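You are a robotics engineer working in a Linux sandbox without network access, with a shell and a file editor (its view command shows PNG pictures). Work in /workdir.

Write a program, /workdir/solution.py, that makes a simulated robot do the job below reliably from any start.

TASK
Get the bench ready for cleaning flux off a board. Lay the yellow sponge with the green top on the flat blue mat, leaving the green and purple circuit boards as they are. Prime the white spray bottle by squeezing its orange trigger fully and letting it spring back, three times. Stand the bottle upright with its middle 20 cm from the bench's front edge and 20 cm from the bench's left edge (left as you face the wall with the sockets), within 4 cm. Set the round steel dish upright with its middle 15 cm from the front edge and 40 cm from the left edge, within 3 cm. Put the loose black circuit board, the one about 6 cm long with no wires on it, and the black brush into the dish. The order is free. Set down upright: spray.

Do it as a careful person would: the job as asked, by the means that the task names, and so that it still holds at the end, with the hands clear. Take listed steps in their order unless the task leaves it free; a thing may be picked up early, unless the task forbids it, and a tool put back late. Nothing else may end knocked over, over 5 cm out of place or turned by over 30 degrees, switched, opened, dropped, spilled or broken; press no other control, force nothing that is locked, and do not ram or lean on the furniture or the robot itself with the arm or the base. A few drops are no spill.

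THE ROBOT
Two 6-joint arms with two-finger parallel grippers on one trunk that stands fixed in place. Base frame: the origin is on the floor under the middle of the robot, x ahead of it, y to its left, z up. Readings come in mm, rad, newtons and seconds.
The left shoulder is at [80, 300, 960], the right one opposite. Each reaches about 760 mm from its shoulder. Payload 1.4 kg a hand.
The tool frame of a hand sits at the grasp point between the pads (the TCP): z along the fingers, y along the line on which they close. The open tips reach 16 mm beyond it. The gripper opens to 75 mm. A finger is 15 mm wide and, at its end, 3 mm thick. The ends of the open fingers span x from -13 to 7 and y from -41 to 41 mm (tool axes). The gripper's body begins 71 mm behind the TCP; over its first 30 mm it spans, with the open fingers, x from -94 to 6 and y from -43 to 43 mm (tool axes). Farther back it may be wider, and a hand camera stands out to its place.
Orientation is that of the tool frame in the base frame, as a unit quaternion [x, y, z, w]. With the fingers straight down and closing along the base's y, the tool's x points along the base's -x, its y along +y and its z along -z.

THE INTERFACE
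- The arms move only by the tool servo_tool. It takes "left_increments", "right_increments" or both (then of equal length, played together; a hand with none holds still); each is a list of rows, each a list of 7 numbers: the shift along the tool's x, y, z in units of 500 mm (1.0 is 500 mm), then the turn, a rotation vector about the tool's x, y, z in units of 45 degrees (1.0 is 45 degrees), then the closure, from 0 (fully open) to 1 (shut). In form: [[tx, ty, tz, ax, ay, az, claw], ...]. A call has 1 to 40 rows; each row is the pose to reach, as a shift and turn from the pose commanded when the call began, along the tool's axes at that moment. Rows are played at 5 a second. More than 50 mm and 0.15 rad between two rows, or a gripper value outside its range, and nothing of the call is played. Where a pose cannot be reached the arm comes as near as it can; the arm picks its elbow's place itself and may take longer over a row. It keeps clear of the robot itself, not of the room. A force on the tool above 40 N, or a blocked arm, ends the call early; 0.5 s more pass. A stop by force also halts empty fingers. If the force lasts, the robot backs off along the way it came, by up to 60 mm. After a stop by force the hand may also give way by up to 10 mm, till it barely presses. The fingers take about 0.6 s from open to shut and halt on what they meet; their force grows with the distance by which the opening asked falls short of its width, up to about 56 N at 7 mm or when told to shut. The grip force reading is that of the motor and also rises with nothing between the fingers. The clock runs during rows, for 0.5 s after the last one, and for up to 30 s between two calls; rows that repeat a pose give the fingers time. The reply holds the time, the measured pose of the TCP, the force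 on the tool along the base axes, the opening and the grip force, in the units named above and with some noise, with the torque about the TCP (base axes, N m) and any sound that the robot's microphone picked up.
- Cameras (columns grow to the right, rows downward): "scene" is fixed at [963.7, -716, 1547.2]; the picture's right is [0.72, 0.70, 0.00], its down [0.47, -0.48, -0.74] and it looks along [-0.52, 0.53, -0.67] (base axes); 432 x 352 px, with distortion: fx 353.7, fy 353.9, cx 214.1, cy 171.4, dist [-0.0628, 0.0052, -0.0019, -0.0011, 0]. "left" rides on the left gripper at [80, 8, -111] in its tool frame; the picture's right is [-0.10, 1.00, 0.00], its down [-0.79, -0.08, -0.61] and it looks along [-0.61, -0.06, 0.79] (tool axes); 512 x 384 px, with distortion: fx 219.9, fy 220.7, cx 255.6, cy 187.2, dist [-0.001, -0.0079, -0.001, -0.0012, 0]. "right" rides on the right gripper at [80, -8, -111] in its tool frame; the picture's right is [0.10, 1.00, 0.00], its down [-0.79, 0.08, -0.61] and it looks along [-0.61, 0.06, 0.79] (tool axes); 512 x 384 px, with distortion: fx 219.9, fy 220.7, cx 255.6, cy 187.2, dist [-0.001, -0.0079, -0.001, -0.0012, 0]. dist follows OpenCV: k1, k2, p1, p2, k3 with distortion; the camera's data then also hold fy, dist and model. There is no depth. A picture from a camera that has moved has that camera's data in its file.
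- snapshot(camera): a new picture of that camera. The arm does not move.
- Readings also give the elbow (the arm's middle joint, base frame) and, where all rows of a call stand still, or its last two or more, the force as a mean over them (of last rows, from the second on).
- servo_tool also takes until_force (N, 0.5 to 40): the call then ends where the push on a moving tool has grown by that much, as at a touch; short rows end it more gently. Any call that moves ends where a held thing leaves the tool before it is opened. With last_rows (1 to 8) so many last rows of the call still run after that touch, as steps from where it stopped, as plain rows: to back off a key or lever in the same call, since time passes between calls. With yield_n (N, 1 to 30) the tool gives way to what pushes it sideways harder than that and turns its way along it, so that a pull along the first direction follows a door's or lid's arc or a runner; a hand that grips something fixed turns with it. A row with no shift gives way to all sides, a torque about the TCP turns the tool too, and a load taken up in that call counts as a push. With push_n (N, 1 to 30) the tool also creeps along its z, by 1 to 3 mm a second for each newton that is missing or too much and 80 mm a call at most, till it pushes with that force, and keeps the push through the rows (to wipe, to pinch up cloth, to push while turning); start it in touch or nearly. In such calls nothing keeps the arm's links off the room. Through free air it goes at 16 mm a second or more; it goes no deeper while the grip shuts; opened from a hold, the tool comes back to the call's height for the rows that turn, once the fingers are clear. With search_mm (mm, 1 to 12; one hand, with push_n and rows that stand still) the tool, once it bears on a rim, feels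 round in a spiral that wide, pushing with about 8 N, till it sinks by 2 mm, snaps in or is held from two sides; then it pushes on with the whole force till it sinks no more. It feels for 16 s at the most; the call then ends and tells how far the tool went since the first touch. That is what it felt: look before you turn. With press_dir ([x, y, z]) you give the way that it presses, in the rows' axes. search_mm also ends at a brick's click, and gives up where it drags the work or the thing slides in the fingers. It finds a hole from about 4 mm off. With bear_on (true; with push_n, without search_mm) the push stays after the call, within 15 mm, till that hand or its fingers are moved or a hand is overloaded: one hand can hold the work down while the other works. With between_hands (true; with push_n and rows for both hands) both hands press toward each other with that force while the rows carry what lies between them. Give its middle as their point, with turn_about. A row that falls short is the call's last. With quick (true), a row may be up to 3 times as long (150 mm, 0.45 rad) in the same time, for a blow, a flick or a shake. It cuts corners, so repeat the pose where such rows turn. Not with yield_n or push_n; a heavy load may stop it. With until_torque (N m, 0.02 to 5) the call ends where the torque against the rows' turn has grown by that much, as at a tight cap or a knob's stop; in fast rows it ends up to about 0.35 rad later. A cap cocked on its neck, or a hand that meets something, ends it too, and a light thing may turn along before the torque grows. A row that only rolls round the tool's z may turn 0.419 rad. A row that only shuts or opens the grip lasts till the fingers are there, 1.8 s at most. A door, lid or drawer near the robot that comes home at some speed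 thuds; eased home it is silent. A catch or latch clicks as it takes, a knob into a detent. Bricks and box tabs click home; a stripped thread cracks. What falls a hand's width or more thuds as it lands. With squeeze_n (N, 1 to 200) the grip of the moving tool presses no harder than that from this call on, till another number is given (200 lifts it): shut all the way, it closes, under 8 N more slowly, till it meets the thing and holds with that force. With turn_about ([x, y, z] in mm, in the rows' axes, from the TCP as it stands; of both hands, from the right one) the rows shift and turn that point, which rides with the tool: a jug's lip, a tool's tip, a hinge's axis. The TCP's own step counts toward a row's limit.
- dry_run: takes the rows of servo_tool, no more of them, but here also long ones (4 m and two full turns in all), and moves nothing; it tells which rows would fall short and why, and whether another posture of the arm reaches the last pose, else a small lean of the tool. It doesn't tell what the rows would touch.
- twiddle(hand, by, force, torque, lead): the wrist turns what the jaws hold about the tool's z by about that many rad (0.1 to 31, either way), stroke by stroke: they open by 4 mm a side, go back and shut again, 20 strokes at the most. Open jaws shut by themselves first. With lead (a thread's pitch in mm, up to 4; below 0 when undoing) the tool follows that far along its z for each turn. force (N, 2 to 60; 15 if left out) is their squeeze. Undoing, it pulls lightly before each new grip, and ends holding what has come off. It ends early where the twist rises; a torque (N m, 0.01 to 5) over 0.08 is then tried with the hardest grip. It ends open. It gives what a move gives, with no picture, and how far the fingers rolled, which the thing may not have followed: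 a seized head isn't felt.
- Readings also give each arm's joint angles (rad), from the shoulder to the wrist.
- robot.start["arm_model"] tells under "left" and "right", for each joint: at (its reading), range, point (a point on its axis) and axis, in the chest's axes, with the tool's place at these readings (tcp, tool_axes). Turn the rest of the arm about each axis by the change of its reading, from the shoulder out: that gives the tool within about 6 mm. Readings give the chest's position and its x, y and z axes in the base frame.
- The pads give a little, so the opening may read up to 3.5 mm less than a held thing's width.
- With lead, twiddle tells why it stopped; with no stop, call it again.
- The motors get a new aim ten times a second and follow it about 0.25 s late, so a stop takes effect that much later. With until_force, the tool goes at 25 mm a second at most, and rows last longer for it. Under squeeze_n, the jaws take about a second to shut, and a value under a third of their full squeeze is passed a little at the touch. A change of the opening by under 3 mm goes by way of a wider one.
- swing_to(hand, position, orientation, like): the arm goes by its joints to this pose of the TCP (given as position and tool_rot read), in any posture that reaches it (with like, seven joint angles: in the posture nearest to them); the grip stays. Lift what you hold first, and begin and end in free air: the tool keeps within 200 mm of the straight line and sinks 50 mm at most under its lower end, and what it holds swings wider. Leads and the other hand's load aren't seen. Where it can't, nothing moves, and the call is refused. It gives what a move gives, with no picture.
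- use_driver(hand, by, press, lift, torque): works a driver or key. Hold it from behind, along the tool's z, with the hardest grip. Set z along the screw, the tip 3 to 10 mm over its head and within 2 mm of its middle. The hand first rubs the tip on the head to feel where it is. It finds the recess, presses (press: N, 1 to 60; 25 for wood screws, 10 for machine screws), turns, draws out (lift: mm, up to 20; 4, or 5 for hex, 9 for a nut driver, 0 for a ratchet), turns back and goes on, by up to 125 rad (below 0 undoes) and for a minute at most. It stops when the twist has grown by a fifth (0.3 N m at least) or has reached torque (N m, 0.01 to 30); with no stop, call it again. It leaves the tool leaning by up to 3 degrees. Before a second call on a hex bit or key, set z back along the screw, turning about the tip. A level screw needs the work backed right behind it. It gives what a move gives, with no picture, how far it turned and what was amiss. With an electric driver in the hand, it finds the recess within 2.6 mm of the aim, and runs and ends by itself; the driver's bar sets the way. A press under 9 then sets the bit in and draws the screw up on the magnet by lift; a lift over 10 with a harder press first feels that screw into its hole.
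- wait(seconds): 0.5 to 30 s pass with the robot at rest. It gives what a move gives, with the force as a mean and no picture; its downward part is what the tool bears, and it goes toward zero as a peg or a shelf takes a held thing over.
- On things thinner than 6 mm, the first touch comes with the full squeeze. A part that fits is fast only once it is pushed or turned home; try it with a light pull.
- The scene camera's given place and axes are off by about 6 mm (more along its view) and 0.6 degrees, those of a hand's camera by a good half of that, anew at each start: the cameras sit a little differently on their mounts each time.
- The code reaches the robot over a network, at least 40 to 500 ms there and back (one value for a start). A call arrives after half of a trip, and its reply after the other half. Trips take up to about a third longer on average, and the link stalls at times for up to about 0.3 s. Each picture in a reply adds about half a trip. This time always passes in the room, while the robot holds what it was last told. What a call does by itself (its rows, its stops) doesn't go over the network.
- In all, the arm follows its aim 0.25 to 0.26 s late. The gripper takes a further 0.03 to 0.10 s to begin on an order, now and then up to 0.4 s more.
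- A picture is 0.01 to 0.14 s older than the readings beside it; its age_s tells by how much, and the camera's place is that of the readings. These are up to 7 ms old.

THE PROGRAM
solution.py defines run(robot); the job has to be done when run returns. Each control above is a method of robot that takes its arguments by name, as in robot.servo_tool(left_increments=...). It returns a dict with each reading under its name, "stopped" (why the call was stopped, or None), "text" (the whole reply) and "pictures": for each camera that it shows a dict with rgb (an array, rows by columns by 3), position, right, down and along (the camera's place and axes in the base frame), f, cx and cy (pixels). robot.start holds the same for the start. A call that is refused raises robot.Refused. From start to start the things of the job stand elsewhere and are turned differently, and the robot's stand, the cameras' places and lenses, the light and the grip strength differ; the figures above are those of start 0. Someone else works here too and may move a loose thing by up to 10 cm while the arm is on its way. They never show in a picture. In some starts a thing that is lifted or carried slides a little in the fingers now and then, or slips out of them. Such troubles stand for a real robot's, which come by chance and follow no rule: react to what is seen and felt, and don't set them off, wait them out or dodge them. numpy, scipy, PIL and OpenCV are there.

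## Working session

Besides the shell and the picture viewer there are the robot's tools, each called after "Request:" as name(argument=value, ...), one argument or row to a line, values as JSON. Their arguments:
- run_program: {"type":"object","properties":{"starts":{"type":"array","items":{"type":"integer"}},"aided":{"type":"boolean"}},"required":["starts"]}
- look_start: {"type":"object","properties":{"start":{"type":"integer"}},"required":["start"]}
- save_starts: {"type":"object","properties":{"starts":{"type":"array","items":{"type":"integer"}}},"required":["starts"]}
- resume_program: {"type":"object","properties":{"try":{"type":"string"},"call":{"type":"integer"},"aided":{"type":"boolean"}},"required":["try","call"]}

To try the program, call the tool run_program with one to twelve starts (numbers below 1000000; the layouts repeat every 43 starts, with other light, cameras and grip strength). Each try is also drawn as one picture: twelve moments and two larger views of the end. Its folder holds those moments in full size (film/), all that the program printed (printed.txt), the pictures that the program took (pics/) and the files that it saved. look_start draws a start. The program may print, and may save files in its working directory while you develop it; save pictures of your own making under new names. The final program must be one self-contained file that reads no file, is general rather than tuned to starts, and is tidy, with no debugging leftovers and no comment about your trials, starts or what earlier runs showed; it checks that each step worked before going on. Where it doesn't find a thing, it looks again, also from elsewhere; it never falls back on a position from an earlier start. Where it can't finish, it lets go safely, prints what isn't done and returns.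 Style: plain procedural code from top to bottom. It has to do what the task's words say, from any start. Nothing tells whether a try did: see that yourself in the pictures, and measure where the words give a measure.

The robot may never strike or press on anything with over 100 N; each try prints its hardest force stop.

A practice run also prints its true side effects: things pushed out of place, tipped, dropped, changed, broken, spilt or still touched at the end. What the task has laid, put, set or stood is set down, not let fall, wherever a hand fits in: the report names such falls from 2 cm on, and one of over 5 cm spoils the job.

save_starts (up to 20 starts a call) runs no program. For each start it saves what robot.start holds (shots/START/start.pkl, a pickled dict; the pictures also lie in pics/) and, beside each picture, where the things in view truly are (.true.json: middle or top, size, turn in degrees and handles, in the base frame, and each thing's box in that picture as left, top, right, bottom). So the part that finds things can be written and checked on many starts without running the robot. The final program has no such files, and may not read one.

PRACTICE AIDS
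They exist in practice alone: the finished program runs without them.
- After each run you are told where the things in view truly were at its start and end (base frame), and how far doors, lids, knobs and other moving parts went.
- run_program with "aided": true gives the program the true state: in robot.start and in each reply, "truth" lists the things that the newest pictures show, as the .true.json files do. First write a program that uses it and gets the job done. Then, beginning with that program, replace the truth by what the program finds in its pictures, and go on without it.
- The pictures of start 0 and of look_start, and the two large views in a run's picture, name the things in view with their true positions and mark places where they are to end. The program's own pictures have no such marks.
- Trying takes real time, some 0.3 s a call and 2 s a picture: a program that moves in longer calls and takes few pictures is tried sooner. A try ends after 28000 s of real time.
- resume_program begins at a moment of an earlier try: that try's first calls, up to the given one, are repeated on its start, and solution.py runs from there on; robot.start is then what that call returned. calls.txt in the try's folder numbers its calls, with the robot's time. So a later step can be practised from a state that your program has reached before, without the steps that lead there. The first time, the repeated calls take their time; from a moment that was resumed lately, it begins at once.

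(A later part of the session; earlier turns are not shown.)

```bash
cd /workdir; cat src/00_head* src/10_kin* src/20_move*
```

```text
"""Gets the bench ready for cleaning flux off a board. Lengths are in mm and angles in rad, in the base frame."""
import cv2
import numpy as np
from scipy.ndimage import map_coordinates
from scipy.optimize import least_squares, minimize
from scipy.spatial.transform import Rotation

BENCH = 800.0
MAT_SIZE, MAT_TOP = np.array([260.0, 140.0]), BENCH + 4

# The room that each thing takes, as upright boxes with round corners: place along it, half length, half width, rounding, height.
SHAPES = {"bottle": [(0, 15, 0, 27, 140), (10, 35, 0, 17, 227)], "dish": [(0, 0, 0, 75, 43)], "sponge": [(0, 40, 25, 7, 35)],
          "board": [(0, 26, 14.5, 0, 13)], "brush": [(0, 68, 6, 0, 21)], "green": [(0, 35, 23, 0, 16)], "purple": [(0, 22, 16, 0, 8)]}
MOVABLE = ["bottle", "sponge", "dish", "board", "brush"]
IN_DISH = {"board": 13.0, "brush": 31.0}  # how high above the bench they come to lie in the dish

S = {}  # the robot, its last reply, what it was last told and all that has been measured


# ---------------------------------------------------------------- the arms

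SIDE = {"left": -1.0, "right": 1.0}
Q_LOW = np.array([-2.583, -1.536, 0.035, -1.536, 0.035, -2.059])
Q_HIGH = np.array([3.019, 2.059, 3.054, 1.536, 3.107, 2.059])
UPPER_ARM, FOREARM, FOREARM_BEND = 264.0, np.hypot(245.0, 60.0), np.arctan2(60.0, 245.0)
WRIST = 74.0
TOOL = np.array([44.0, 0.0, 166.3])
DOWN = np.diag([-1.0, 1.0, -1.0])
UP = np.array([0.0, 0.0, 1.0])
OPEN = 75.0
FINGERTIPS = np.array([[6.0, -39.0, 16.0], [6.0, 39.0, 16.0]])
HAND_OUTLINE = [np.array([[6, 37 * s, 16], [6, 41 * s, 16], [8, 60 * s, -55], [8, 63 * s, -74], [-45, 60 * s, -85], [-60, 35 * s, -71]], float)
                for s in (-1, 1)] + [np.array([[8, -60, -68], [8, 60, -68], [-30, 50, -140], [-30, -50, -140]], float)]

# What sets an arm apart from its readings: joint zeros, shift and tilt of its foot, turn and shift of its camera.
ARM_MEAN = np.array([0, 0.022, 0, 0.01, 0, 0, 0, 0, 0, 0, -0.02, 0, 0, 0, 0, 0, 0, 0])
ARM_SPREAD = np.array([0.012, 0.015, 0.015, 0.035, 0.035, 0.04, 8, 6, 4, 0.007, 0.007, 0.007] + [0.005] * 3 + [2.5] * 3)


def turn(axis, angle):
    """Rotation matrix (or a stack of them) about the base's x, y or z."""
    c, s = np.cos(angle), np.sin(angle)
    i, j = (axis + 1) % 3, (axis + 2) % 3
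    R = np.zeros(np.shape(angle) + (3, 3))
    R[..., axis, axis], R[..., i, i], R[..., j, j], R[..., i, j], R[..., j, i] = 1, c, c, -s, s
    return R


def spin(vector):
    return Rotation.from_rotvec(vector).as_matrix()


def heading(angle):
    return turn(2, angle)[..., 0]


def grid(*ranges):
    """All combinations of the given values, as one array for each range."""
    return [values.ravel() for values in np.meshgrid(*ranges, indexing="ij")]


def wrap(angle, period=2 * np.pi):
    return (angle + period / 2) % period - period / 2


def aim(azimuth, tilt, roll=0.0):
    """Tool axes with the fingers leaning from straight down toward the azimuth."""
    return turn(2, azimuth) @ turn(1, -tilt) @ DOWN @ turn(2, roll)


def foot(hand):
    return np.array([60.0, -300.0 * SIDE[hand], 960.0])


def chain(hand, q):
    """TCP, tool axes and points along the arm, for one set of joint angles or for many."""
    q, s = np.asarray(q), SIDE[hand]
    plane = turn(2, s * q[..., 0])
    lower = q[..., 1] + q[..., 2]
    elbow = foot(hand) + 20.0 * plane[..., 0] + UPPER_ARM * (plane @ turn(1, q[..., 1]))[..., 2]
    knuckle = elbow + FOREARM * (plane @ turn(1, lower - FOREARM_BEND))[..., 2]
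    link = plane @ turn(1, lower + q[..., 3] - np.pi)
    wrist = knuckle - WRIST * link[..., 2]
    R = link @ turn(0, -s * (q[..., 4] - np.pi / 2)) @ turn(2, -s * q[..., 5]) @ DOWN
    points = [wrist, wrist + 48 * link[..., 0], (wrist + knuckle) / 2] + [knuckle + (elbow - knuckle) * k / 5 for k in range(6)]
    return wrist + R @ TOOL, R, np.stack(points, -2)


def sag(q):
    """How far the wrist gives under the weight of the hand."""
    bend = np.zeros(np.shape(q))
    bend[..., 3] = -0.01 * np.sin(q[..., 1] + q[..., 2] + q[..., 3] - np.pi)
    return bend


def true_chain(hand, q, arm=None):
    """As chain, with the arm's measured errors put in."""
    arm = S["arm"][hand] if arm is None else arm
    p, R, points = chain(hand, np.asarray(q) + arm[:6] + sag(np.asarray(q)))
    tilt, origin = spin(arm[9:12]), foot(hand)
    return (p - origin) @ tilt.T + origin + arm[6:9], tilt @ R, (points - origin) @ tilt.T + origin + arm[6:9]


def angles(hand, p, R):
    """The inverse of chain, and by how much the arm could still stretch."""
    s = SIDE[hand]
    w = p - foot(hand) - R @ TOOL
    azimuth = np.arctan2(w[..., 1], w[..., 0])
    M = turn(2, -azimuth) @ R @ DOWN
    pitch = np.arctan2(M[..., 0, 2], M[..., 2, 2])
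    r, z = np.hypot(w[..., 0], w[..., 1]) - 20.0 + WRIST * np.sin(pitch), w[..., 2] + WRIST * np.cos(pitch)
    span = np.hypot(r, z)
    bend = np.arccos(np.clip((span ** 2 - UPPER_ARM ** 2 - FOREARM ** 2) / (2 * UPPER_ARM * FOREARM), -1, 1))
    shoulder = np.arctan2(r, z) - np.arctan2(FOREARM * np.sin(bend), UPPER_ARM + FOREARM * np.cos(bend))
    elbow = bend + FOREARM_BEND
    q = [s * azimuth, shoulder, elbow, pitch + np.pi - shoulder - elbow,
         np.pi / 2 + s * np.arcsin(np.clip(M[..., 1, 2], -1, 1)), -s * np.arctan2(M[..., 1, 0], M[..., 1, 1])]
    return np.stack(q, -1), UPPER_ARM + FOREARM - span


def solve(hand, p, R):
    """Joint readings that put the real hand at a pose, and the room that the arm has left there (below 0: none)."""
    arm = S["arm"][hand]
    tilt = spin(arm[9:12])
    q, stretch = angles(hand, foot(hand) + (p - foot(hand) - arm[6:9]) @ tilt, tilt.T @ R)
    q = q - arm[:6] - sag(q)
    return q, np.minimum(stretch, 150 * np.minimum(q - Q_LOW, Q_HIGH - q).min(-1))


def cramped(q):
    """Whether the arm is folded so far that it comes close to itself."""
    return (q[..., 1] < -0.55) | (q[..., 2] > 2.85)


def joints(hand):
    return np.delete(np.array(S["reply"][hand + "_joint angles"], float), 2)


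def hand_pose(hand):
    return true_chain(hand, joints(hand))[:2]


# ---------------------------------------------------------------- moving

# By how much each joint trails its command; how much more for each mm of lever; how far it gives for each mm of the bottle's lever.
FRICTION = np.array([2.5, 1.0, 7.0, 3.8, 4.2, 4.6]) * 1e-3
FRICTION_BY_LEVER = np.array([0, 2.4, 0, 1.9, 3.0, 0]) * 1e-5
GIVE = np.array([0, 6.5, 7.4, 52, 50, 50]) * 1e-5


def hand_balls(width):
    """The hand as balls (x, y, z, radius) in the tool frame."""
    balls = [(x, y, -88, 22) for x in (-12, -44, -76) for y in (-28, 0, 28)]
    balls += [(-44, 0, -125, 36), (82, 0, -115, 19), (45, 0, -125, 12), (10, 0, -135, 12)]
    for s in (-1, 1):
        y = s * width / 2
        balls += [(3, y + 2 * s, 12, 4), (-4, y + 2 * s, 12, 4), (1, y + 3 * s, 2, 5), (-13, y + 3 * s, 2, 5),
                  (-2, y + 3 * s, -11, 8), (-22, y + 3 * s, -12, 8), (-6, y + 7 * s, -30, 12), (-36, y + 7 * s, -29, 12),
                  (-8, y + 11 * s, -58, 18), (-38, y + 9 * s, -55, 18), (-58, y + 9 * s, -45, 13), (-76, y + 9 * s, -62, 20)]
    return np.array(balls, float)


def outside(points, pose, shape):
    """How far points lie outside a rounded box, seen from above."""
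    along, half_length, half_width, rounding = shape[:4]
    local = np.abs((points[..., :2] - pose[:2]) @ turn(2, pose[2])[:2, :2] - [along, 0]) - [half_length, half_width]
    return np.linalg.norm(np.maximum(local, 0), axis=-1) + np.minimum(local.max(-1), 0) - rounding


def in_dish(name):
    things = S["things"]
    return name in IN_DISH and name in things and "dish" in things and np.linalg.norm((things[name] - things["dish"])[:2]) < 58


def contents():
    return [name for name in IN_DISH if in_dish(name)]


def gaps(points, but=None, ground=True):
    """Distance of points from the things, the bench, the tools along its back and the robot's own plate."""
    z = points[..., 2]
    gap = np.maximum(points[..., 0] - 165, z - 915)
    if ground:
        gap = np.minimum(gap, z - BENCH)
    if "bench" in S:
        back = (points[..., :2] - S["bench"][:2]) @ heading(S["bench"][2])[:2]
        gap = np.minimum(gap, np.maximum(435 - back, z - BENCH - 55))
        if "bottle" not in S["seen"]:  # it may stand anywhere
            gap = np.minimum(gap, np.maximum(30 - back, z - BENCH - 227))
    for name, pose in S["things"].items():
        for shape in SHAPES[name] if name != but and not (but == "dish" and in_dish(name)) else []:
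            out, up = outside(points, pose, shape), z - BENCH - shape[4] - (IN_DISH[name] if in_dish(name) else 0)
            if name == "dish" and but in IN_DISH:
                out = np.abs(out + 2) - 2
            gap = np.minimum(gap, np.hypot(np.maximum(out, 0), np.maximum(up, 0)) + np.minimum(np.maximum(out, up), 0))
    return gap


def clearance(hand, q, width=OPEN, at=None):
    """The least distance of arm and hand from everything else; at a thing, its fingers may come down to the bench."""
    p, R, arm = true_chain(hand, q)
    balls = hand_balls(width)
    points = p[..., None, :] + balls[:, :3] @ np.swapaxes(R, -1, -2)
    gap = np.minimum(gaps(points, at, False), points[..., 2] - BENCH + 50.0 * (balls[:, 2] > -40) * (at is not None)) - balls[:, 3]
    return np.minimum(gap.min(-1), gaps(arm).min(-1) - 42)


def route(hand, start, goal, margin):
    """Joint angles to pass through so that the arm keeps clear of things, or None."""
    ends = clearance(hand, np.array([start, goal]))

    def free(a, b):
        q = np.linspace(a, b, int(np.abs(b - a).max() / 0.03) + 2)
        need = np.minimum(ends[0] - 1 + 100 * np.abs(q - start).max(1), ends[1] - 1 + 100 * np.abs(q - goal).max(1))
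        return (clearance(hand, q) >= np.minimum(need, margin)).all()

    if free(start, goal):
        return [start, goal]
    rng = np.random.default_rng(0)
    low, high = np.maximum(Q_LOW + 0.05, [-1.3, -0.55, 0.5, -2, 0, -3]), np.minimum(Q_HIGH - 0.05, [1.3, 3, 2.4, 2, 4, 3])
    trees = [[[start]], [[goal]]]
    for k in range(4000):
        mine, other = trees[k % 2], trees[1 - k % 2]
        branch = mine[rng.integers(len(mine))]
        q = np.clip(branch[-1] + rng.normal(0, rng.choice([0.1, 0.3]), 6), low, high)
        if not free(branch[-1], q):
            continue
        mine.append(branch + [q])
        near = min(other, key=lambda path: np.abs(path[-1] - q).sum())
        if free(q, near[-1]):
            whole = mine[-1] + near[::-1] if k % 2 == 0 else near + mine[-1][::-1]
            way, i = [start], 0
            while i < len(whole) - 1:
                i = next(j for j in range(len(whole) - 1, i, -1) if j == i + 1 or free(whole[i], whole[j]))
                way.append(whole[i])
            return way
    return None


def levers(hand, q, point):
    """The lever that a weight at this point of the tool frame has on each joint."""
    p, R, _ = chain(hand, q + np.vstack([np.zeros(6), 1e-3 * np.eye(6)]))
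    z = (p + R @ point)[:, 2]
    return (z[0] - z[1:]) / 1e-3


def friction(hand, q):
    return FRICTION + FRICTION_BY_LEVER * np.abs(levers(hand, q, np.zeros(3)))


def command(hand, eased=False):
    """The joint angles to ask for so that the soft arm comes to its aim; eased, so that it just stays there."""
    state = S[hand]
    q, lever = state["aim"], levers(hand, state["aim"], state["load at"])
    lead = np.where(eased & (np.abs(lever) > 60), 0.8 * np.sign(lever), state["lead"])
    return q + lead * friction(hand, q) + state["trim"] - state["load"] * GIVE * lever


def follow(hand, path, load=None, pace=49.0, **options):
    """Plays joint angles as rows. The load (in bottles) that the hand bears changes evenly on the way. Tells whether they all ran."""
    state = S[hand]
    loads = np.linspace(state["load"], state["load"] if load is None else load, len(path) + 1)[1:]
    for first in range(0, len(path), 30):
        p0, R0 = state["told"]
        poses = [state["told"]]
        for q, borne in zip(path[first:first + 30], loads[first:]):
            state["trim"] = state["trim"] * (borne / state["load"] if borne < state["load"] else 1.0)
            state.update(lead=np.clip(state["lead"] + 2 * (q - state["aim"]) / friction(hand, q), -1, 1), aim=q, load=borne)
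            poses += between(poses[-1], chain(hand, command(hand))[:2], pace, pace / 331)
        if Rotation.from_matrix(poses[-1][1].T @ chain(hand, state["aim"])[1]).magnitude() > 0.15:
            poses += between(poses[-1], chain(hand, command(hand, True))[:2], 49, 0.148)  # far from its command, it counts as blocked
        rows = [[*(R0.T @ (p - p0) / 500).tolist(), *(Rotation.from_matrix(R0.T @ R).as_rotvec() * 4 / np.pi).tolist(), state["grip"]]
                for p, R in poses[1:41]]
        try:
            S["reply"] = S["robot"].servo_tool(**{hand + "_increments": rows}, **options)
        except S["robot"].Refused:
            go_on_from(hand, joints(hand))
            return False
        state["told"] = poses[len(rows)]
        if S["reply"]["stopped"]:
            report("stopped:", S["reply"]["stopped"])  # debug
            hanging = state["load"] and "blocked" in S["reply"]["stopped"]
            go_on_from(hand, state["aim"] if hanging else joints(hand))
            state["load"] *= "left the tool" not in S["reply"]["stopped"]
            return False
    return True


def go_on_from(hand, q):
    S[hand].update(aim=q, told=chain(hand, q)[:2], lead=np.zeros(6), trim=np.zeros(6))


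def swing(hand, q):
    """Commands a pose close by outright, so that the steps which follow start from a known one."""
    p, R, _ = chain(hand, q)
    try:
        S["reply"] = S["robot"].swing_to(hand=hand, position=p.tolist(), orientation=Rotation.from_matrix(R).as_quat().tolist(),
                                         like=np.insert(q, 2, 0).tolist())
    except S["robot"].Refused:
        q = joints(hand)
    go_on_from(hand, q)


def between(a, b, step, swing):
    """Poses on the straight way from a to b, without a."""
    twist = Rotation.from_matrix(a[1].T @ b[1]).as_rotvec()
    count = int(max(np.linalg.norm(b[0] - a[0]) / step, np.linalg.norm(twist) / swing)) + 1
    return [(a[0] + (b[0] - a[0]) * k / count, a[1] @ spin(twist * k / count)) for k in range(1, count + 1)]


def aimed(hand):
    return true_chain(hand, S[hand]["aim"])[:2]


def straight(hand, p, R=None, step=20.0, **options):
    """Moves the real hand along a straight line."""
    now = aimed(hand)
    path = [solve(hand, *pose)[0] for pose in between(now, (p, now[1] if R is None else R), step, step / 250)]
    return follow(hand, path + path[-1:], **options)


def joint_path(hand, way, step):
    path = []
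    for a, b in zip(way, way[1:]):
        p, R, _ = chain(hand, np.linspace(a, b, 21))
        swing = Rotation.from_matrix(np.swapaxes(R[:-1], 1, 2) @ R[1:]).magnitude()
        count = int(20 * max(np.linalg.norm(np.diff(p, axis=0), axis=1).max(), 330 * swing.max()) / step) + 1
        path += list(np.linspace(a, b, count + 1)[1:]) + [b]
    return path


def travel(hand, q):
    """Takes the empty hand to these joint angles, round whatever stands in the way."""
    way = route(hand, S[hand]["aim"], q, 45.0) or route(hand, S[hand]["aim"], q, 15.0)
    if way is None:
        return False
    S[hand]["trim"] = np.zeros(6)
    if not follow(hand, joint_path(hand, way, 36.0) + [q]):
        return False
    if np.abs(joints(hand) - q).max() > 0.05:
        swing(hand, q)
    return np.abs(joints(hand) - q).max() < 0.08


def settle(hand, within=1.5, tries=4):
    """Adds to the command until the soft joints have brought the hand where it is aimed."""
    state = S[hand]
    for _ in range(tries):
        (p, R), (wanted_p, wanted_R) = hand_pose(hand), aimed(hand)
        if np.linalg.norm(p - wanted_p) < within and Rotation.from_matrix(R.T @ wanted_R).magnitude() < within / 80:
            break
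        off = state["aim"] - joints(hand)
        off *= (np.abs(off) > 0.0015) & (not S["reply"]["stopped"])  # after a stop the arm sags until it is told again
        state["trim"] = np.clip(state["trim"] + np.where(off * state["lead"] < 0, 0.4, 0.75) * off, -0.07, 0.07)
        state["lead"] = np.where(off != 0, np.sign(off), state["lead"])
        follow(hand, [state["aim"]] * 2, pace=6.0)


def set_grip(hand, width, rows=4, **options):
    """Asks for an opening, with the arm at rest, and gives the opening that is reached."""
    S[hand]["grip"] = float(np.clip(1 - width / OPEN, 0, 1))
    follow(hand, [S[hand]["aim"]] * rows, **options)
    return S["reply"][hand + "_grip_width"]


def open_to(hand, width):
    """Opens the fingers and waits until they are there."""
    for _ in range(3):
        if set_grip(hand, width, 3) > width - 1.5:
            break
        report("slow to open", width, S["reply"][hand + "_grip_width"])  # debug


def park(hand):
    """Folds the arm away to its own side, clear of the bench and of the scene camera's view."""
    s = SIDE[hand]
    q = angles(hand, np.array([200.0, -s * 420, 1060]), aim(-s * 0.7, 0.35))[0]
    return np.abs(joints(hand) - q).max() < 0.05 or travel(hand, q)


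def begin(robot):
    S.clear()
    S.update({"robot": robot, "reply": robot.start, "arm": {hand: ARM_MEAN.copy() for hand in SIDE}, "scene": np.zeros(6),
              "eye": np.array(robot.start["pictures"]["scene"]["position"], float), "mount": {}, "things": {}, "seen": set(),
              "seen close": set(), "doubt": set(), "empty": [], "calibrated": False, "squeezes": 0, "misses": [], "detours": {}, "urgent": None})
    for hand in SIDE:
        S[hand] = {"grip": 0.0, "load": 0.0, "load at": np.zeros(3)}
        go_on_from(hand, joints(hand))
        make_view(hand, robot.start["pictures"][hand])
```

```bash
cd /workdir; cat src/30_pic* src/40_bench*
```

```text
# ---------------------------------------------------------------- pictures


def camera_axes(picture):
    u, _, v = np.linalg.svd(np.array([picture["right"], picture["down"], picture["along"]], float).T)
    return u @ v


def make_view(name, picture):
    """A picture with its lens and its camera's given place; a hand's camera is placed in the tool frame."""
    view = {"name": name, "rgb": picture["rgb"].astype(np.float32), "dist": np.array(picture.get("dist", np.zeros(5)), float),
            "K": np.array([[picture["f"], 0, picture["cx"]], [0, picture.get("fy", picture["f"]), picture["cy"]], [0, 0, 1]])}
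    place, axes = np.array(picture["position"], float), camera_axes(picture)
    if name in SIDE:
        if name not in S["mount"]:
            p, R, _ = chain(name, joints(name))
            S["mount"][name] = R.T @ (place - p), R.T @ axes
        R = axes @ S["mount"][name][1].T
        view["q"] = angles(name, place - R @ S["mount"][name][0], R)[0]
        place, axes = S["mount"][name]
    view["given"] = place, axes
    view["place"], view["axes"] = camera_pose(view)
    view["covered"] = robot_in(view)
    return view


def robot_in(view):
    """Which pixels show the robot's own arms and hands."""
    covered = np.zeros(view["rgb"].shape[:2], np.uint8)
    for hand in SIDE:
        p, R, arm = true_chain(hand, view["q"] if hand == view["name"] else joints(hand))
        balls = hand_balls(S["reply"][hand + "_grip_width"])
        points, radii = np.vstack([p + balls[:, :3] @ R.T, arm]), np.r_[balls[:, 3] + 4, np.full(len(arm), 40)]
        if hand == view["name"]:
            inward = np.array([0, (OPEN - S["reply"][hand + "_grip_width"]) / 2, 0])
            for outline, shift in zip(HAND_OUTLINE, (inward, -inward, 0)):
                cv2.fillPoly(covered, [np.round(project(view, p + (outline + shift) @ R.T)).astype(np.int32)], 1)
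            covered = grown(covered, 13).astype(np.uint8)
            continue
        depths = (points - view["place"]) @ view["axes"][:, 2]
        for pixel, radius, depth in zip(np.round(project(view, points)).astype(int), radii, depths):
            if depth > radius:
                cv2.circle(covered, tuple(pixel.tolist()), int(view["K"][0, 0] * radius / depth) + 1, 1, -1)
    return covered > 0


def look(name):
    return make_view(name, S["robot"].snapshot(camera=name)["pictures"][name])


def camera_pose(view, error=None):
    place, axes = view["given"]
    if view["name"] == "scene":
        error = S["scene"] if error is None else error
        return place + axes @ error[3:], axes @ spin(error[:3])
    error = S["arm"][view["name"]] if error is None else error
    p, R, _ = true_chain(view["name"], view["q"], error)
    return p + R @ (place + error[15:18]), R @ axes @ spin(error[12:15])


def project(view, points):
    """Pixels of points in space; what lies behind the camera comes out far outside the picture."""
    X = (np.asarray(points, float) - view["place"]) @ view["axes"]
    depth = np.maximum(X[..., 2], 1e-3)
    x, y = X[..., 0] / depth, X[..., 1] / depth
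    k1, k2, p1, p2, k3 = view["dist"]
    r2 = np.minimum(x * x + y * y, 2.5)
    gain = 1 + k1 * r2 + k2 * r2 ** 2 + k3 * r2 ** 3
    tame = x * x + y * y < 2.5
    u = x * gain + tame * (2 * p1 * x * y + p2 * (r2 + 2 * x * x))
    v = y * gain + tame * (p1 * (r2 + 2 * y * y) + 2 * p2 * x * y)
    K = view["K"]
    return np.clip(np.stack([K[0, 0] * u + K[0, 2], K[1, 1] * v + K[1, 2]], -1), -9999, 9999)


def rays(view, pixels):
    """Lines of sight of pixels, in the camera's axes, with depth 1."""
    flat = cv2.undistortPoints(np.asarray(pixels, float).reshape(-1, 1, 2), view["K"], view["dist"]).reshape(-1, 2)
    return np.c_[flat, np.ones(len(flat))]


def on_level(view, pixels, z):
    d = rays(view, pixels) @ view["axes"].T
    return view["place"] + d * ((z - view["place"][2]) / np.minimum(d[:, 2], -1e-3))[:, None]


def sample(image, pixels):
    at = [pixels[..., 1], pixels[..., 0]]
    if image.ndim == 2:
        return map_coordinates(image, at, order=1, mode="nearest")
    return np.stack([map_coordinates(image[..., k], at, order=1, mode="nearest") for k in range(3)], -1)


def in_sight(view, pixels):
    """Which pixels lie in the picture and are not covered."""
    rows, columns = view["rgb"].shape[:2]
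    u, v = np.round(pixels[..., 0]).astype(int), np.round(pixels[..., 1]).astype(int)
    inside = (u >= 1) & (u < columns - 1) & (v >= 1) & (v < rows - 1)
    return inside & ~view["covered"][np.clip(v, 0, rows - 1), np.clip(u, 0, columns - 1)]


def top_view(view, z, low, high, step):
    """The picture laid on a level plane: colours, which of them are seen, and each one's place. Rows run along x."""
    x, y = np.meshgrid(np.arange(low[0], high[0], step), np.arange(low[1], high[1], step), indexing="ij")
    places = np.stack([x, y, np.full(x.shape, z)], -1)
    pixels = project(view, places)
    return sample(view["rgb"], pixels), in_sight(view, pixels), places


def blobs(mask, least):
    """The connected parts of a mask, the largest first."""
    count, labels, stats, _ = cv2.connectedComponentsWithStats(mask.astype(np.uint8))
    order = 1 + np.argsort(-stats[1:, 4])
    return [labels == k for k in order if stats[k, 4] >= least]


def opened(mask, size):
    return cv2.morphologyEx(mask.astype(np.uint8), cv2.MORPH_OPEN, np.ones((size, size), np.uint8)) > 0


def closed(mask, size):
    return cv2.morphologyEx(mask.astype(np.uint8), cv2.MORPH_CLOSE, np.ones((size, size), np.uint8)) > 0


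def grown(mask, size):
    return cv2.dilate(mask.astype(np.uint8), np.ones((size, size), np.uint8)) > 0


def box_of(points):
    """Middle and direction (x, y, yaw) of the smallest rectangle round points, and its length and width."""
    (x, y), (a, b), angle = cv2.minAreaRect(np.ascontiguousarray(points[:, :2], np.float32))
    yaw = np.radians(angle) + (np.pi / 2 if b > a else 0)
    return np.array([x, y, wrap(yaw, np.pi)]), max(a, b), min(a, b)


def corners(pose, size, z):
    signs = np.array([[1, 1], [-1, 1], [-1, -1], [1, -1]])
    return np.c_[pose[:2] + (signs * size / 2) @ turn(2, pose[2])[:2, :2].T, np.full(4, z)]


def edge_points(view, image, a, b, inner, reach, count=12):
    """Pixels near the line from a to b where the image brightens most sharply on the way out from the inner point."""
    line = np.linspace(a, b, count + 2)[1:-1]
    along = (b - a) / np.linalg.norm(b - a)
    outward = np.cross(along, UP) * np.sign(np.cross(along, UP) @ (a - inner))
    middle = project(view, line)
    tangent = project(view, line + along) - middle
    normal = tangent[:, ::-1] * [1, -1] / (np.linalg.norm(tangent, axis=1)[:, None] + 1e-9)
    normal *= np.sign((normal * (project(view, line + outward) - middle)).sum(1))[:, None]
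    steps = np.arange(-reach - 1.5, reach + 1.6, 0.25)
    across = middle[:, None] + steps[:, None] * normal[:, None]
    slope = 4 * np.gradient(sample(image, across), axis=1)
    found = []
    for k in np.flatnonzero(in_sight(view, across).all(1)):
        j = slope[k].argmax()
        if 6 <= j < len(steps) - 6 and slope[k, j] > 6:
            weight = np.maximum(slope[k, j - 5:j + 6] - 0.4 * slope[k, j], 0)
            found.append(weight @ across[k, j - 5:j + 6] / weight.sum())
    return np.reshape(found, (-1, 2))


def hue_of(rgb):
    """Hue (degrees), saturation and brightness."""
    hsv = cv2.cvtColor(np.ascontiguousarray(rgb, np.float32), cv2.COLOR_RGB2HSV)
    return hsv[..., 0], hsv[..., 1], hsv[..., 2]


def mat_blue(rgb):
    hue, saturation, value = hue_of(rgb)
    return (hue > 180) & (hue < 228) & (saturation > 0.16) & (value > 45)


# ---------------------------------------------------------------- the bench, the mat and the arms' errors


def find_mat(view):
    """The mat's middle and direction, or None."""
    rgb, seen, places = top_view(view, MAT_TOP, (250, -600), (1000, 600), 2.0)
    for blob in blobs(opened(mat_blue(rgb) & seen, 5), 3000):
        pose, length, width = box_of(places[blob])
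        if abs(length - MAT_SIZE[0]) < 25 and abs(width - MAT_SIZE[1]) < 25:
            return pose
    return None


def rim_strength(view, places, outward):
    """How much places look like the bench's dark rim, and which of them are seen."""
    gray = np.log(view["rgb"].mean(2) + 10)
    inside, on, outside = [sample(gray, project(view, places + k * outward)) for k in (-7, 0, 7)]
    sharp = np.abs(inside + outside - 2 * on) + 0.5 * np.abs(inside - outside)
    seen = in_sight(view, project(view, places))
    return np.minimum(sharp * (inside > on), 0.35) * seen, seen


def find_front(view, mat):
    """A point on the bench's front edge, just left of the mat, and the direction toward the bench's back; or None."""
    best, found = 0.1, None
    for yaw in np.radians(np.arange(-12, 12.1, 0.5)):
        back, left = heading(yaw), heading(yaw + np.pi / 2)
        starts = np.r_[mat[:2], BENCH] + 150 * left - np.arange(100, mat[0] - 200, 2.0)[:, None] * back
        strength, seen = rim_strength(view, starts[:, None] - np.linspace(0, 750, 90)[:, None] * left, -back)
        score = strength.sum(1) / np.maximum(seen.sum(1), 45)
        if score.max() > best:
            best, found = score.max(), np.r_[starts[score.argmax(), :2], yaw]
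    return found


def find_corner(views):
    """Where the front edge ends and a second edge runs back from it, in all views together; or None."""
    back, left = heading(S["bench"][2]), heading(S["bench"][2] + np.pi / 2)
    starts = on_bench(0, 100) + np.arange(0, 700, 2.0)[:, None] * left
    front = np.sum([rim_strength(view, starts, -back) for view in views], 0)
    front = front[0] / np.maximum(front[1], 1)
    side = np.sum([rim_strength(view, starts[:, None] + np.linspace(5, 400, 60)[:, None] * back, left) for view in views], (0, 3))
    side = side[0] / np.maximum(side[1], 60)
    score = [side[k] * (front[k - 30:k].mean() - front[k:k + 30].mean()) for k in range(30, len(starts) - 30)]
    return np.r_[starts[30 + np.argmax(score), :2], S["bench"][2]] if max(score) > 0.005 else None


def on_bench(from_front, from_left, bench=None):
    bench = S["bench"] if bench is None else bench
    return np.r_[bench[:2], BENCH] + from_front * heading(bench[2]) + from_left * heading(bench[2] - np.pi / 2)


def guide_lines(mat, bench, eye):
    """The mat's four edges as they stand out against the bench from the eye, and the bench's front and left edge."""
    a = corners(mat, MAT_SIZE, MAT_TOP)
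    lines = np.stack([a, np.roll(a, -1, 0)], 1)
    middles = lines.mean(1)
    lines[((middles - a.mean(0)) * (eye - middles))[:, :2].sum(1) > 0, :, 2] = BENCH + 1
    ends = [on_bench(0, 1000, bench), on_bench(0, 0, bench), on_bench(450, 0, bench)]
    return np.concatenate([lines, [ends[:2], ends[1:]]])


def trace_guides(view, reach):
    """For each guide line, the lines of sight to points on it."""
    smooth = cv2.GaussianBlur(view["rgb"], (0, 0), 0.6)
    lines = guide_lines(S["mat"], S["bench"], view["place"])
    inner = np.r_[S["mat"][:2], BENCH]
    found = [edge_points(view, smooth[..., 0], a, b, inner, reach) for a, b in lines[:4]]
    found += [edge_points(view, -smooth.mean(2), a, b, inner, reach, 24) for a, b in lines[4:]]
    return [rays(view, pixels) if len(pixels) >= 3 else np.zeros((0, 3)) for pixels in found]


def find_fingertips(views):
    """Lines of sight to the two open fingertips, which stay dark in all pictures of a hand's camera."""
    bright = np.sort([view["rgb"].mean(2) for view in views], 0)[-2:].mean(0)
    rows, columns = bright.shape
    band = bright[int(0.36 * rows):int(0.55 * rows), int(0.3 * columns):int(0.7 * columns)]
    level = 0.55 * np.percentile(band, 8) + 0.45 * np.percentile(band, 60)
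    place, axes = views[0]["given"]
    own = dict(views[0], place=place, axes=axes)
    tips = []
    for u, v in np.round(project(own, FINGERTIPS)).astype(int):
        patch = cv2.resize(bright[v - 12:v + 12, u - 12:u + 12], None, fx=4, fy=4, interpolation=cv2.INTER_LINEAR)
        dark = blobs(patch < level, 100)
        if not dark:
            tips.append([u, v])
            continue
        row, column = np.nonzero(dark[0])
        tips.append([u - 12.375 + column[row < row.min() + 8].mean() / 4, v - 12.5 + row.min() / 4])
    return rays(own, tips)


def adjust(views, tips, misfit):
    """Finds the errors of arms and cameras and the places of mat and bench that fit all views best."""
    start = np.concatenate([S["arm"]["left"], S["arm"]["right"], S["scene"], S["mat"], S["bench"]])
    mean = np.concatenate([ARM_MEAN, ARM_MEAN, np.zeros(6), S["mat"], S["bench"]])
    spread = np.concatenate([ARM_SPREAD, ARM_SPREAD, [0.007] * 3 + [3, 3, 6], [30, 30, 0.1] * 2])
    part = {"left": slice(0, 18), "right": slice(18, 36), "scene": slice(36, 42)}
    known = {}

    def residuals(scaled):
        x = mean + scaled * spread
        out = []
        for k, view in enumerate(views):
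            error = x[part[view["name"]]]
            key = (k, error.tobytes(), x[42:].tobytes())
            if key not in known:
                off = misfit(view, *camera_pose(view, error), x[42:45], x[45:48])
                known[key] = off / (1 + off ** 2) ** 0.3
            out.append(known[key])
        for hand, sight in tips.items():
            error, (place, axes) = x[part[hand]], S["mount"][hand]
            X = (FINGERTIPS - place - error[15:18]) @ axes @ spin(error[12:15])
            out.append(500 * (X / X[:, 2:] - sight)[:, :2].ravel())
        return np.concatenate(out + [scaled])

    x = mean + spread * least_squares(residuals, (start - mean) / spread, ftol=1e-4, max_nfev=20).x
    S["arm"], S["scene"], S["mat"], S["bench"] = {"left": x[:18], "right": x[18:36]}, x[36:42], x[42:45], x[45:48]
    for view in views:
        view["place"], view["axes"] = camera_pose(view)


def guide_misfit(view, place, axes, mat, bench):
    """How far (pixels) the traced points lie from their guide lines."""
    lines = guide_lines(mat, bench, view["place"])
    normals = np.cross(lines[:, 0] - place, lines[:, 1] - place) @ axes
    normals *= view["K"][0, 0] / np.hypot(normals[:, 0], normals[:, 1])[:, None]
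    return np.concatenate([sights @ normal for sights, normal in zip(view["guides"], normals)])


def patch_misfit(view, place, axes, mat, bench):
    """How far (in steps of 4 pixels) the outline of the blue patch lies from that of the mat."""
    X = (corners(mat, MAT_SIZE, MAT_TOP) - place) @ axes
    ways = turn(2, np.arange(4) * np.pi / 4)[:, :2, 0].T
    wanted, found = X[:, :2] / X[:, 2:] @ ways, view["patch"][:, :2] @ ways
    return np.r_[wanted.max(0) - found.max(0), wanted.min(0) - found.min(0)] * view["K"][0, 0] / 4


def calibrate(scene, views):
    """Fits the errors of arms and cameras to views of the mat and the bench's edges. Tells whether that worked."""
    tips = {hand: find_fingertips([view for view in views if view["name"] == hand]) for hand in SIDE}
    views = [scene] + views
    whole = []
    for view in views:
        view["place"], view["axes"] = camera_pose(view)
        outline = project(view, corners(S["mat"], MAT_SIZE, MAT_TOP))
        near = cv2.fillPoly(np.zeros(view["rgb"].shape[:2], np.uint8), [np.round(outline).astype(np.int32)], 1) > 0
        parts = [blob for blob in blobs(opened(mat_blue(view["rgb"]), 3), near.sum() / 3) if (blob & near).any()]
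        if parts and in_sight(view, outline).all():
            view["patch"] = rays(view, np.argwhere(parts[0])[:, ::-1])
            whole.append(view)
    adjust(whole, tips, patch_misfit)
    for reach, edges in ((8, 5), (4, 5), (3, 6)):
        if edges == 6:
            corner = find_corner(views)
            if corner is None:
                return False
            S["bench"] = corner
        for view in views:
            view["place"], view["axes"] = camera_pose(view)
            view["guides"] = trace_guides(view, min(reach, 4) if view is scene else reach)[:edges]
        adjust(views, tips, guide_misfit)
    for hand in SIDE:
        off = np.concatenate([guide_misfit(v, v["place"], v["axes"], S["mat"], S["bench"]) for v in views if v["name"] == hand])
        report("calibration", hand, len(off), np.median(np.abs(off)).round(2), np.percentile(np.abs(off), 90).round(2))  # debug
        if len(off) < 120 or np.median(np.abs(off)) > 0.8:
            return False
    return True


def survey_poses(hand, blank, seed):
    """Joint angles, far apart from each other, from which the hand's camera sees the whole mat or the bench's front."""
    rng = np.random.default_rng(seed)
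    mat = corners(S["mat"], MAT_SIZE + 10, MAT_TOP)
    front = np.array([on_bench(0, k) for k in ((-230, -100, 30) if hand == "left" else (400, 550, 700))])
    pools = [[], []]
    for _ in range(6000):
        p = rng.uniform([230, foot(hand)[1] - 330, 870], [680, foot(hand)[1] + 200 + 130 * (hand == "right"), 1050])
        R = aim(rng.uniform(-1.2, 1.2), rng.uniform(-0.1, 1.1), rng.uniform(-1.3, 1.3))
        q, room = solve(hand, p, R)
        if room < 10 or R[2, 2] > -0.4 or cramped(q):
            continue
        view = dict(blank, q=q)
        view["place"], view["axes"] = camera_pose(view)
        for pool, marks in zip(pools, (mat, front)):
            X = (marks - view["place"]) @ view["axes"]
            u, v = X[:, 0] / np.maximum(X[:, 2], 1), X[:, 1] / np.maximum(X[:, 2], 1)
            framed = (X[:, 2] > 50) & (X[:, 2] < 600) & (np.abs(u) < 1.0) & (v > -0.72) & (v < -0.2 + 0.7 * np.maximum(np.abs(u) - 0.3, 0))
            if framed.all() and len(pool) < 60 and clearance(hand, q) > 45 and not hidden(view["place"], marks):
                pool.append(q)
    chosen = []
    for pool, count in zip(pools, (5, 3)):
        for _ in range(min(count, len(pool))):
            chosen.append(max(pool, key=lambda q: min([np.abs(q - other).sum() for other in chosen], default=q[1])))
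    return sorted(chosen, key=lambda q: q[5])


def hidden(eye, marks):
    """Whether the bottle stands between the eye and any of the marks."""
    if "bottle" not in S["things"]:
        return False
    way = np.linspace(eye, np.vstack([marks, marks.mean(0)]), 40).reshape(-1, 3)
    return ((np.linalg.norm(way[:, :2] - S["things"]["bottle"][:2], axis=1) < 60) & (way[:, 2] < BENCH + 235)).any()


def survey(seed):
    """Both hands look at the mat and the bench's edges, and the errors of arms and cameras are fitted to that."""
    views = []
    for hand in SIDE:
        own = [look(hand)]
        for q in survey_poses(hand, own[0], seed):
            if travel(hand, q):
                own.append(look(hand))
        park(hand)
        views += own
    return calibrate(look("scene"), views)
```

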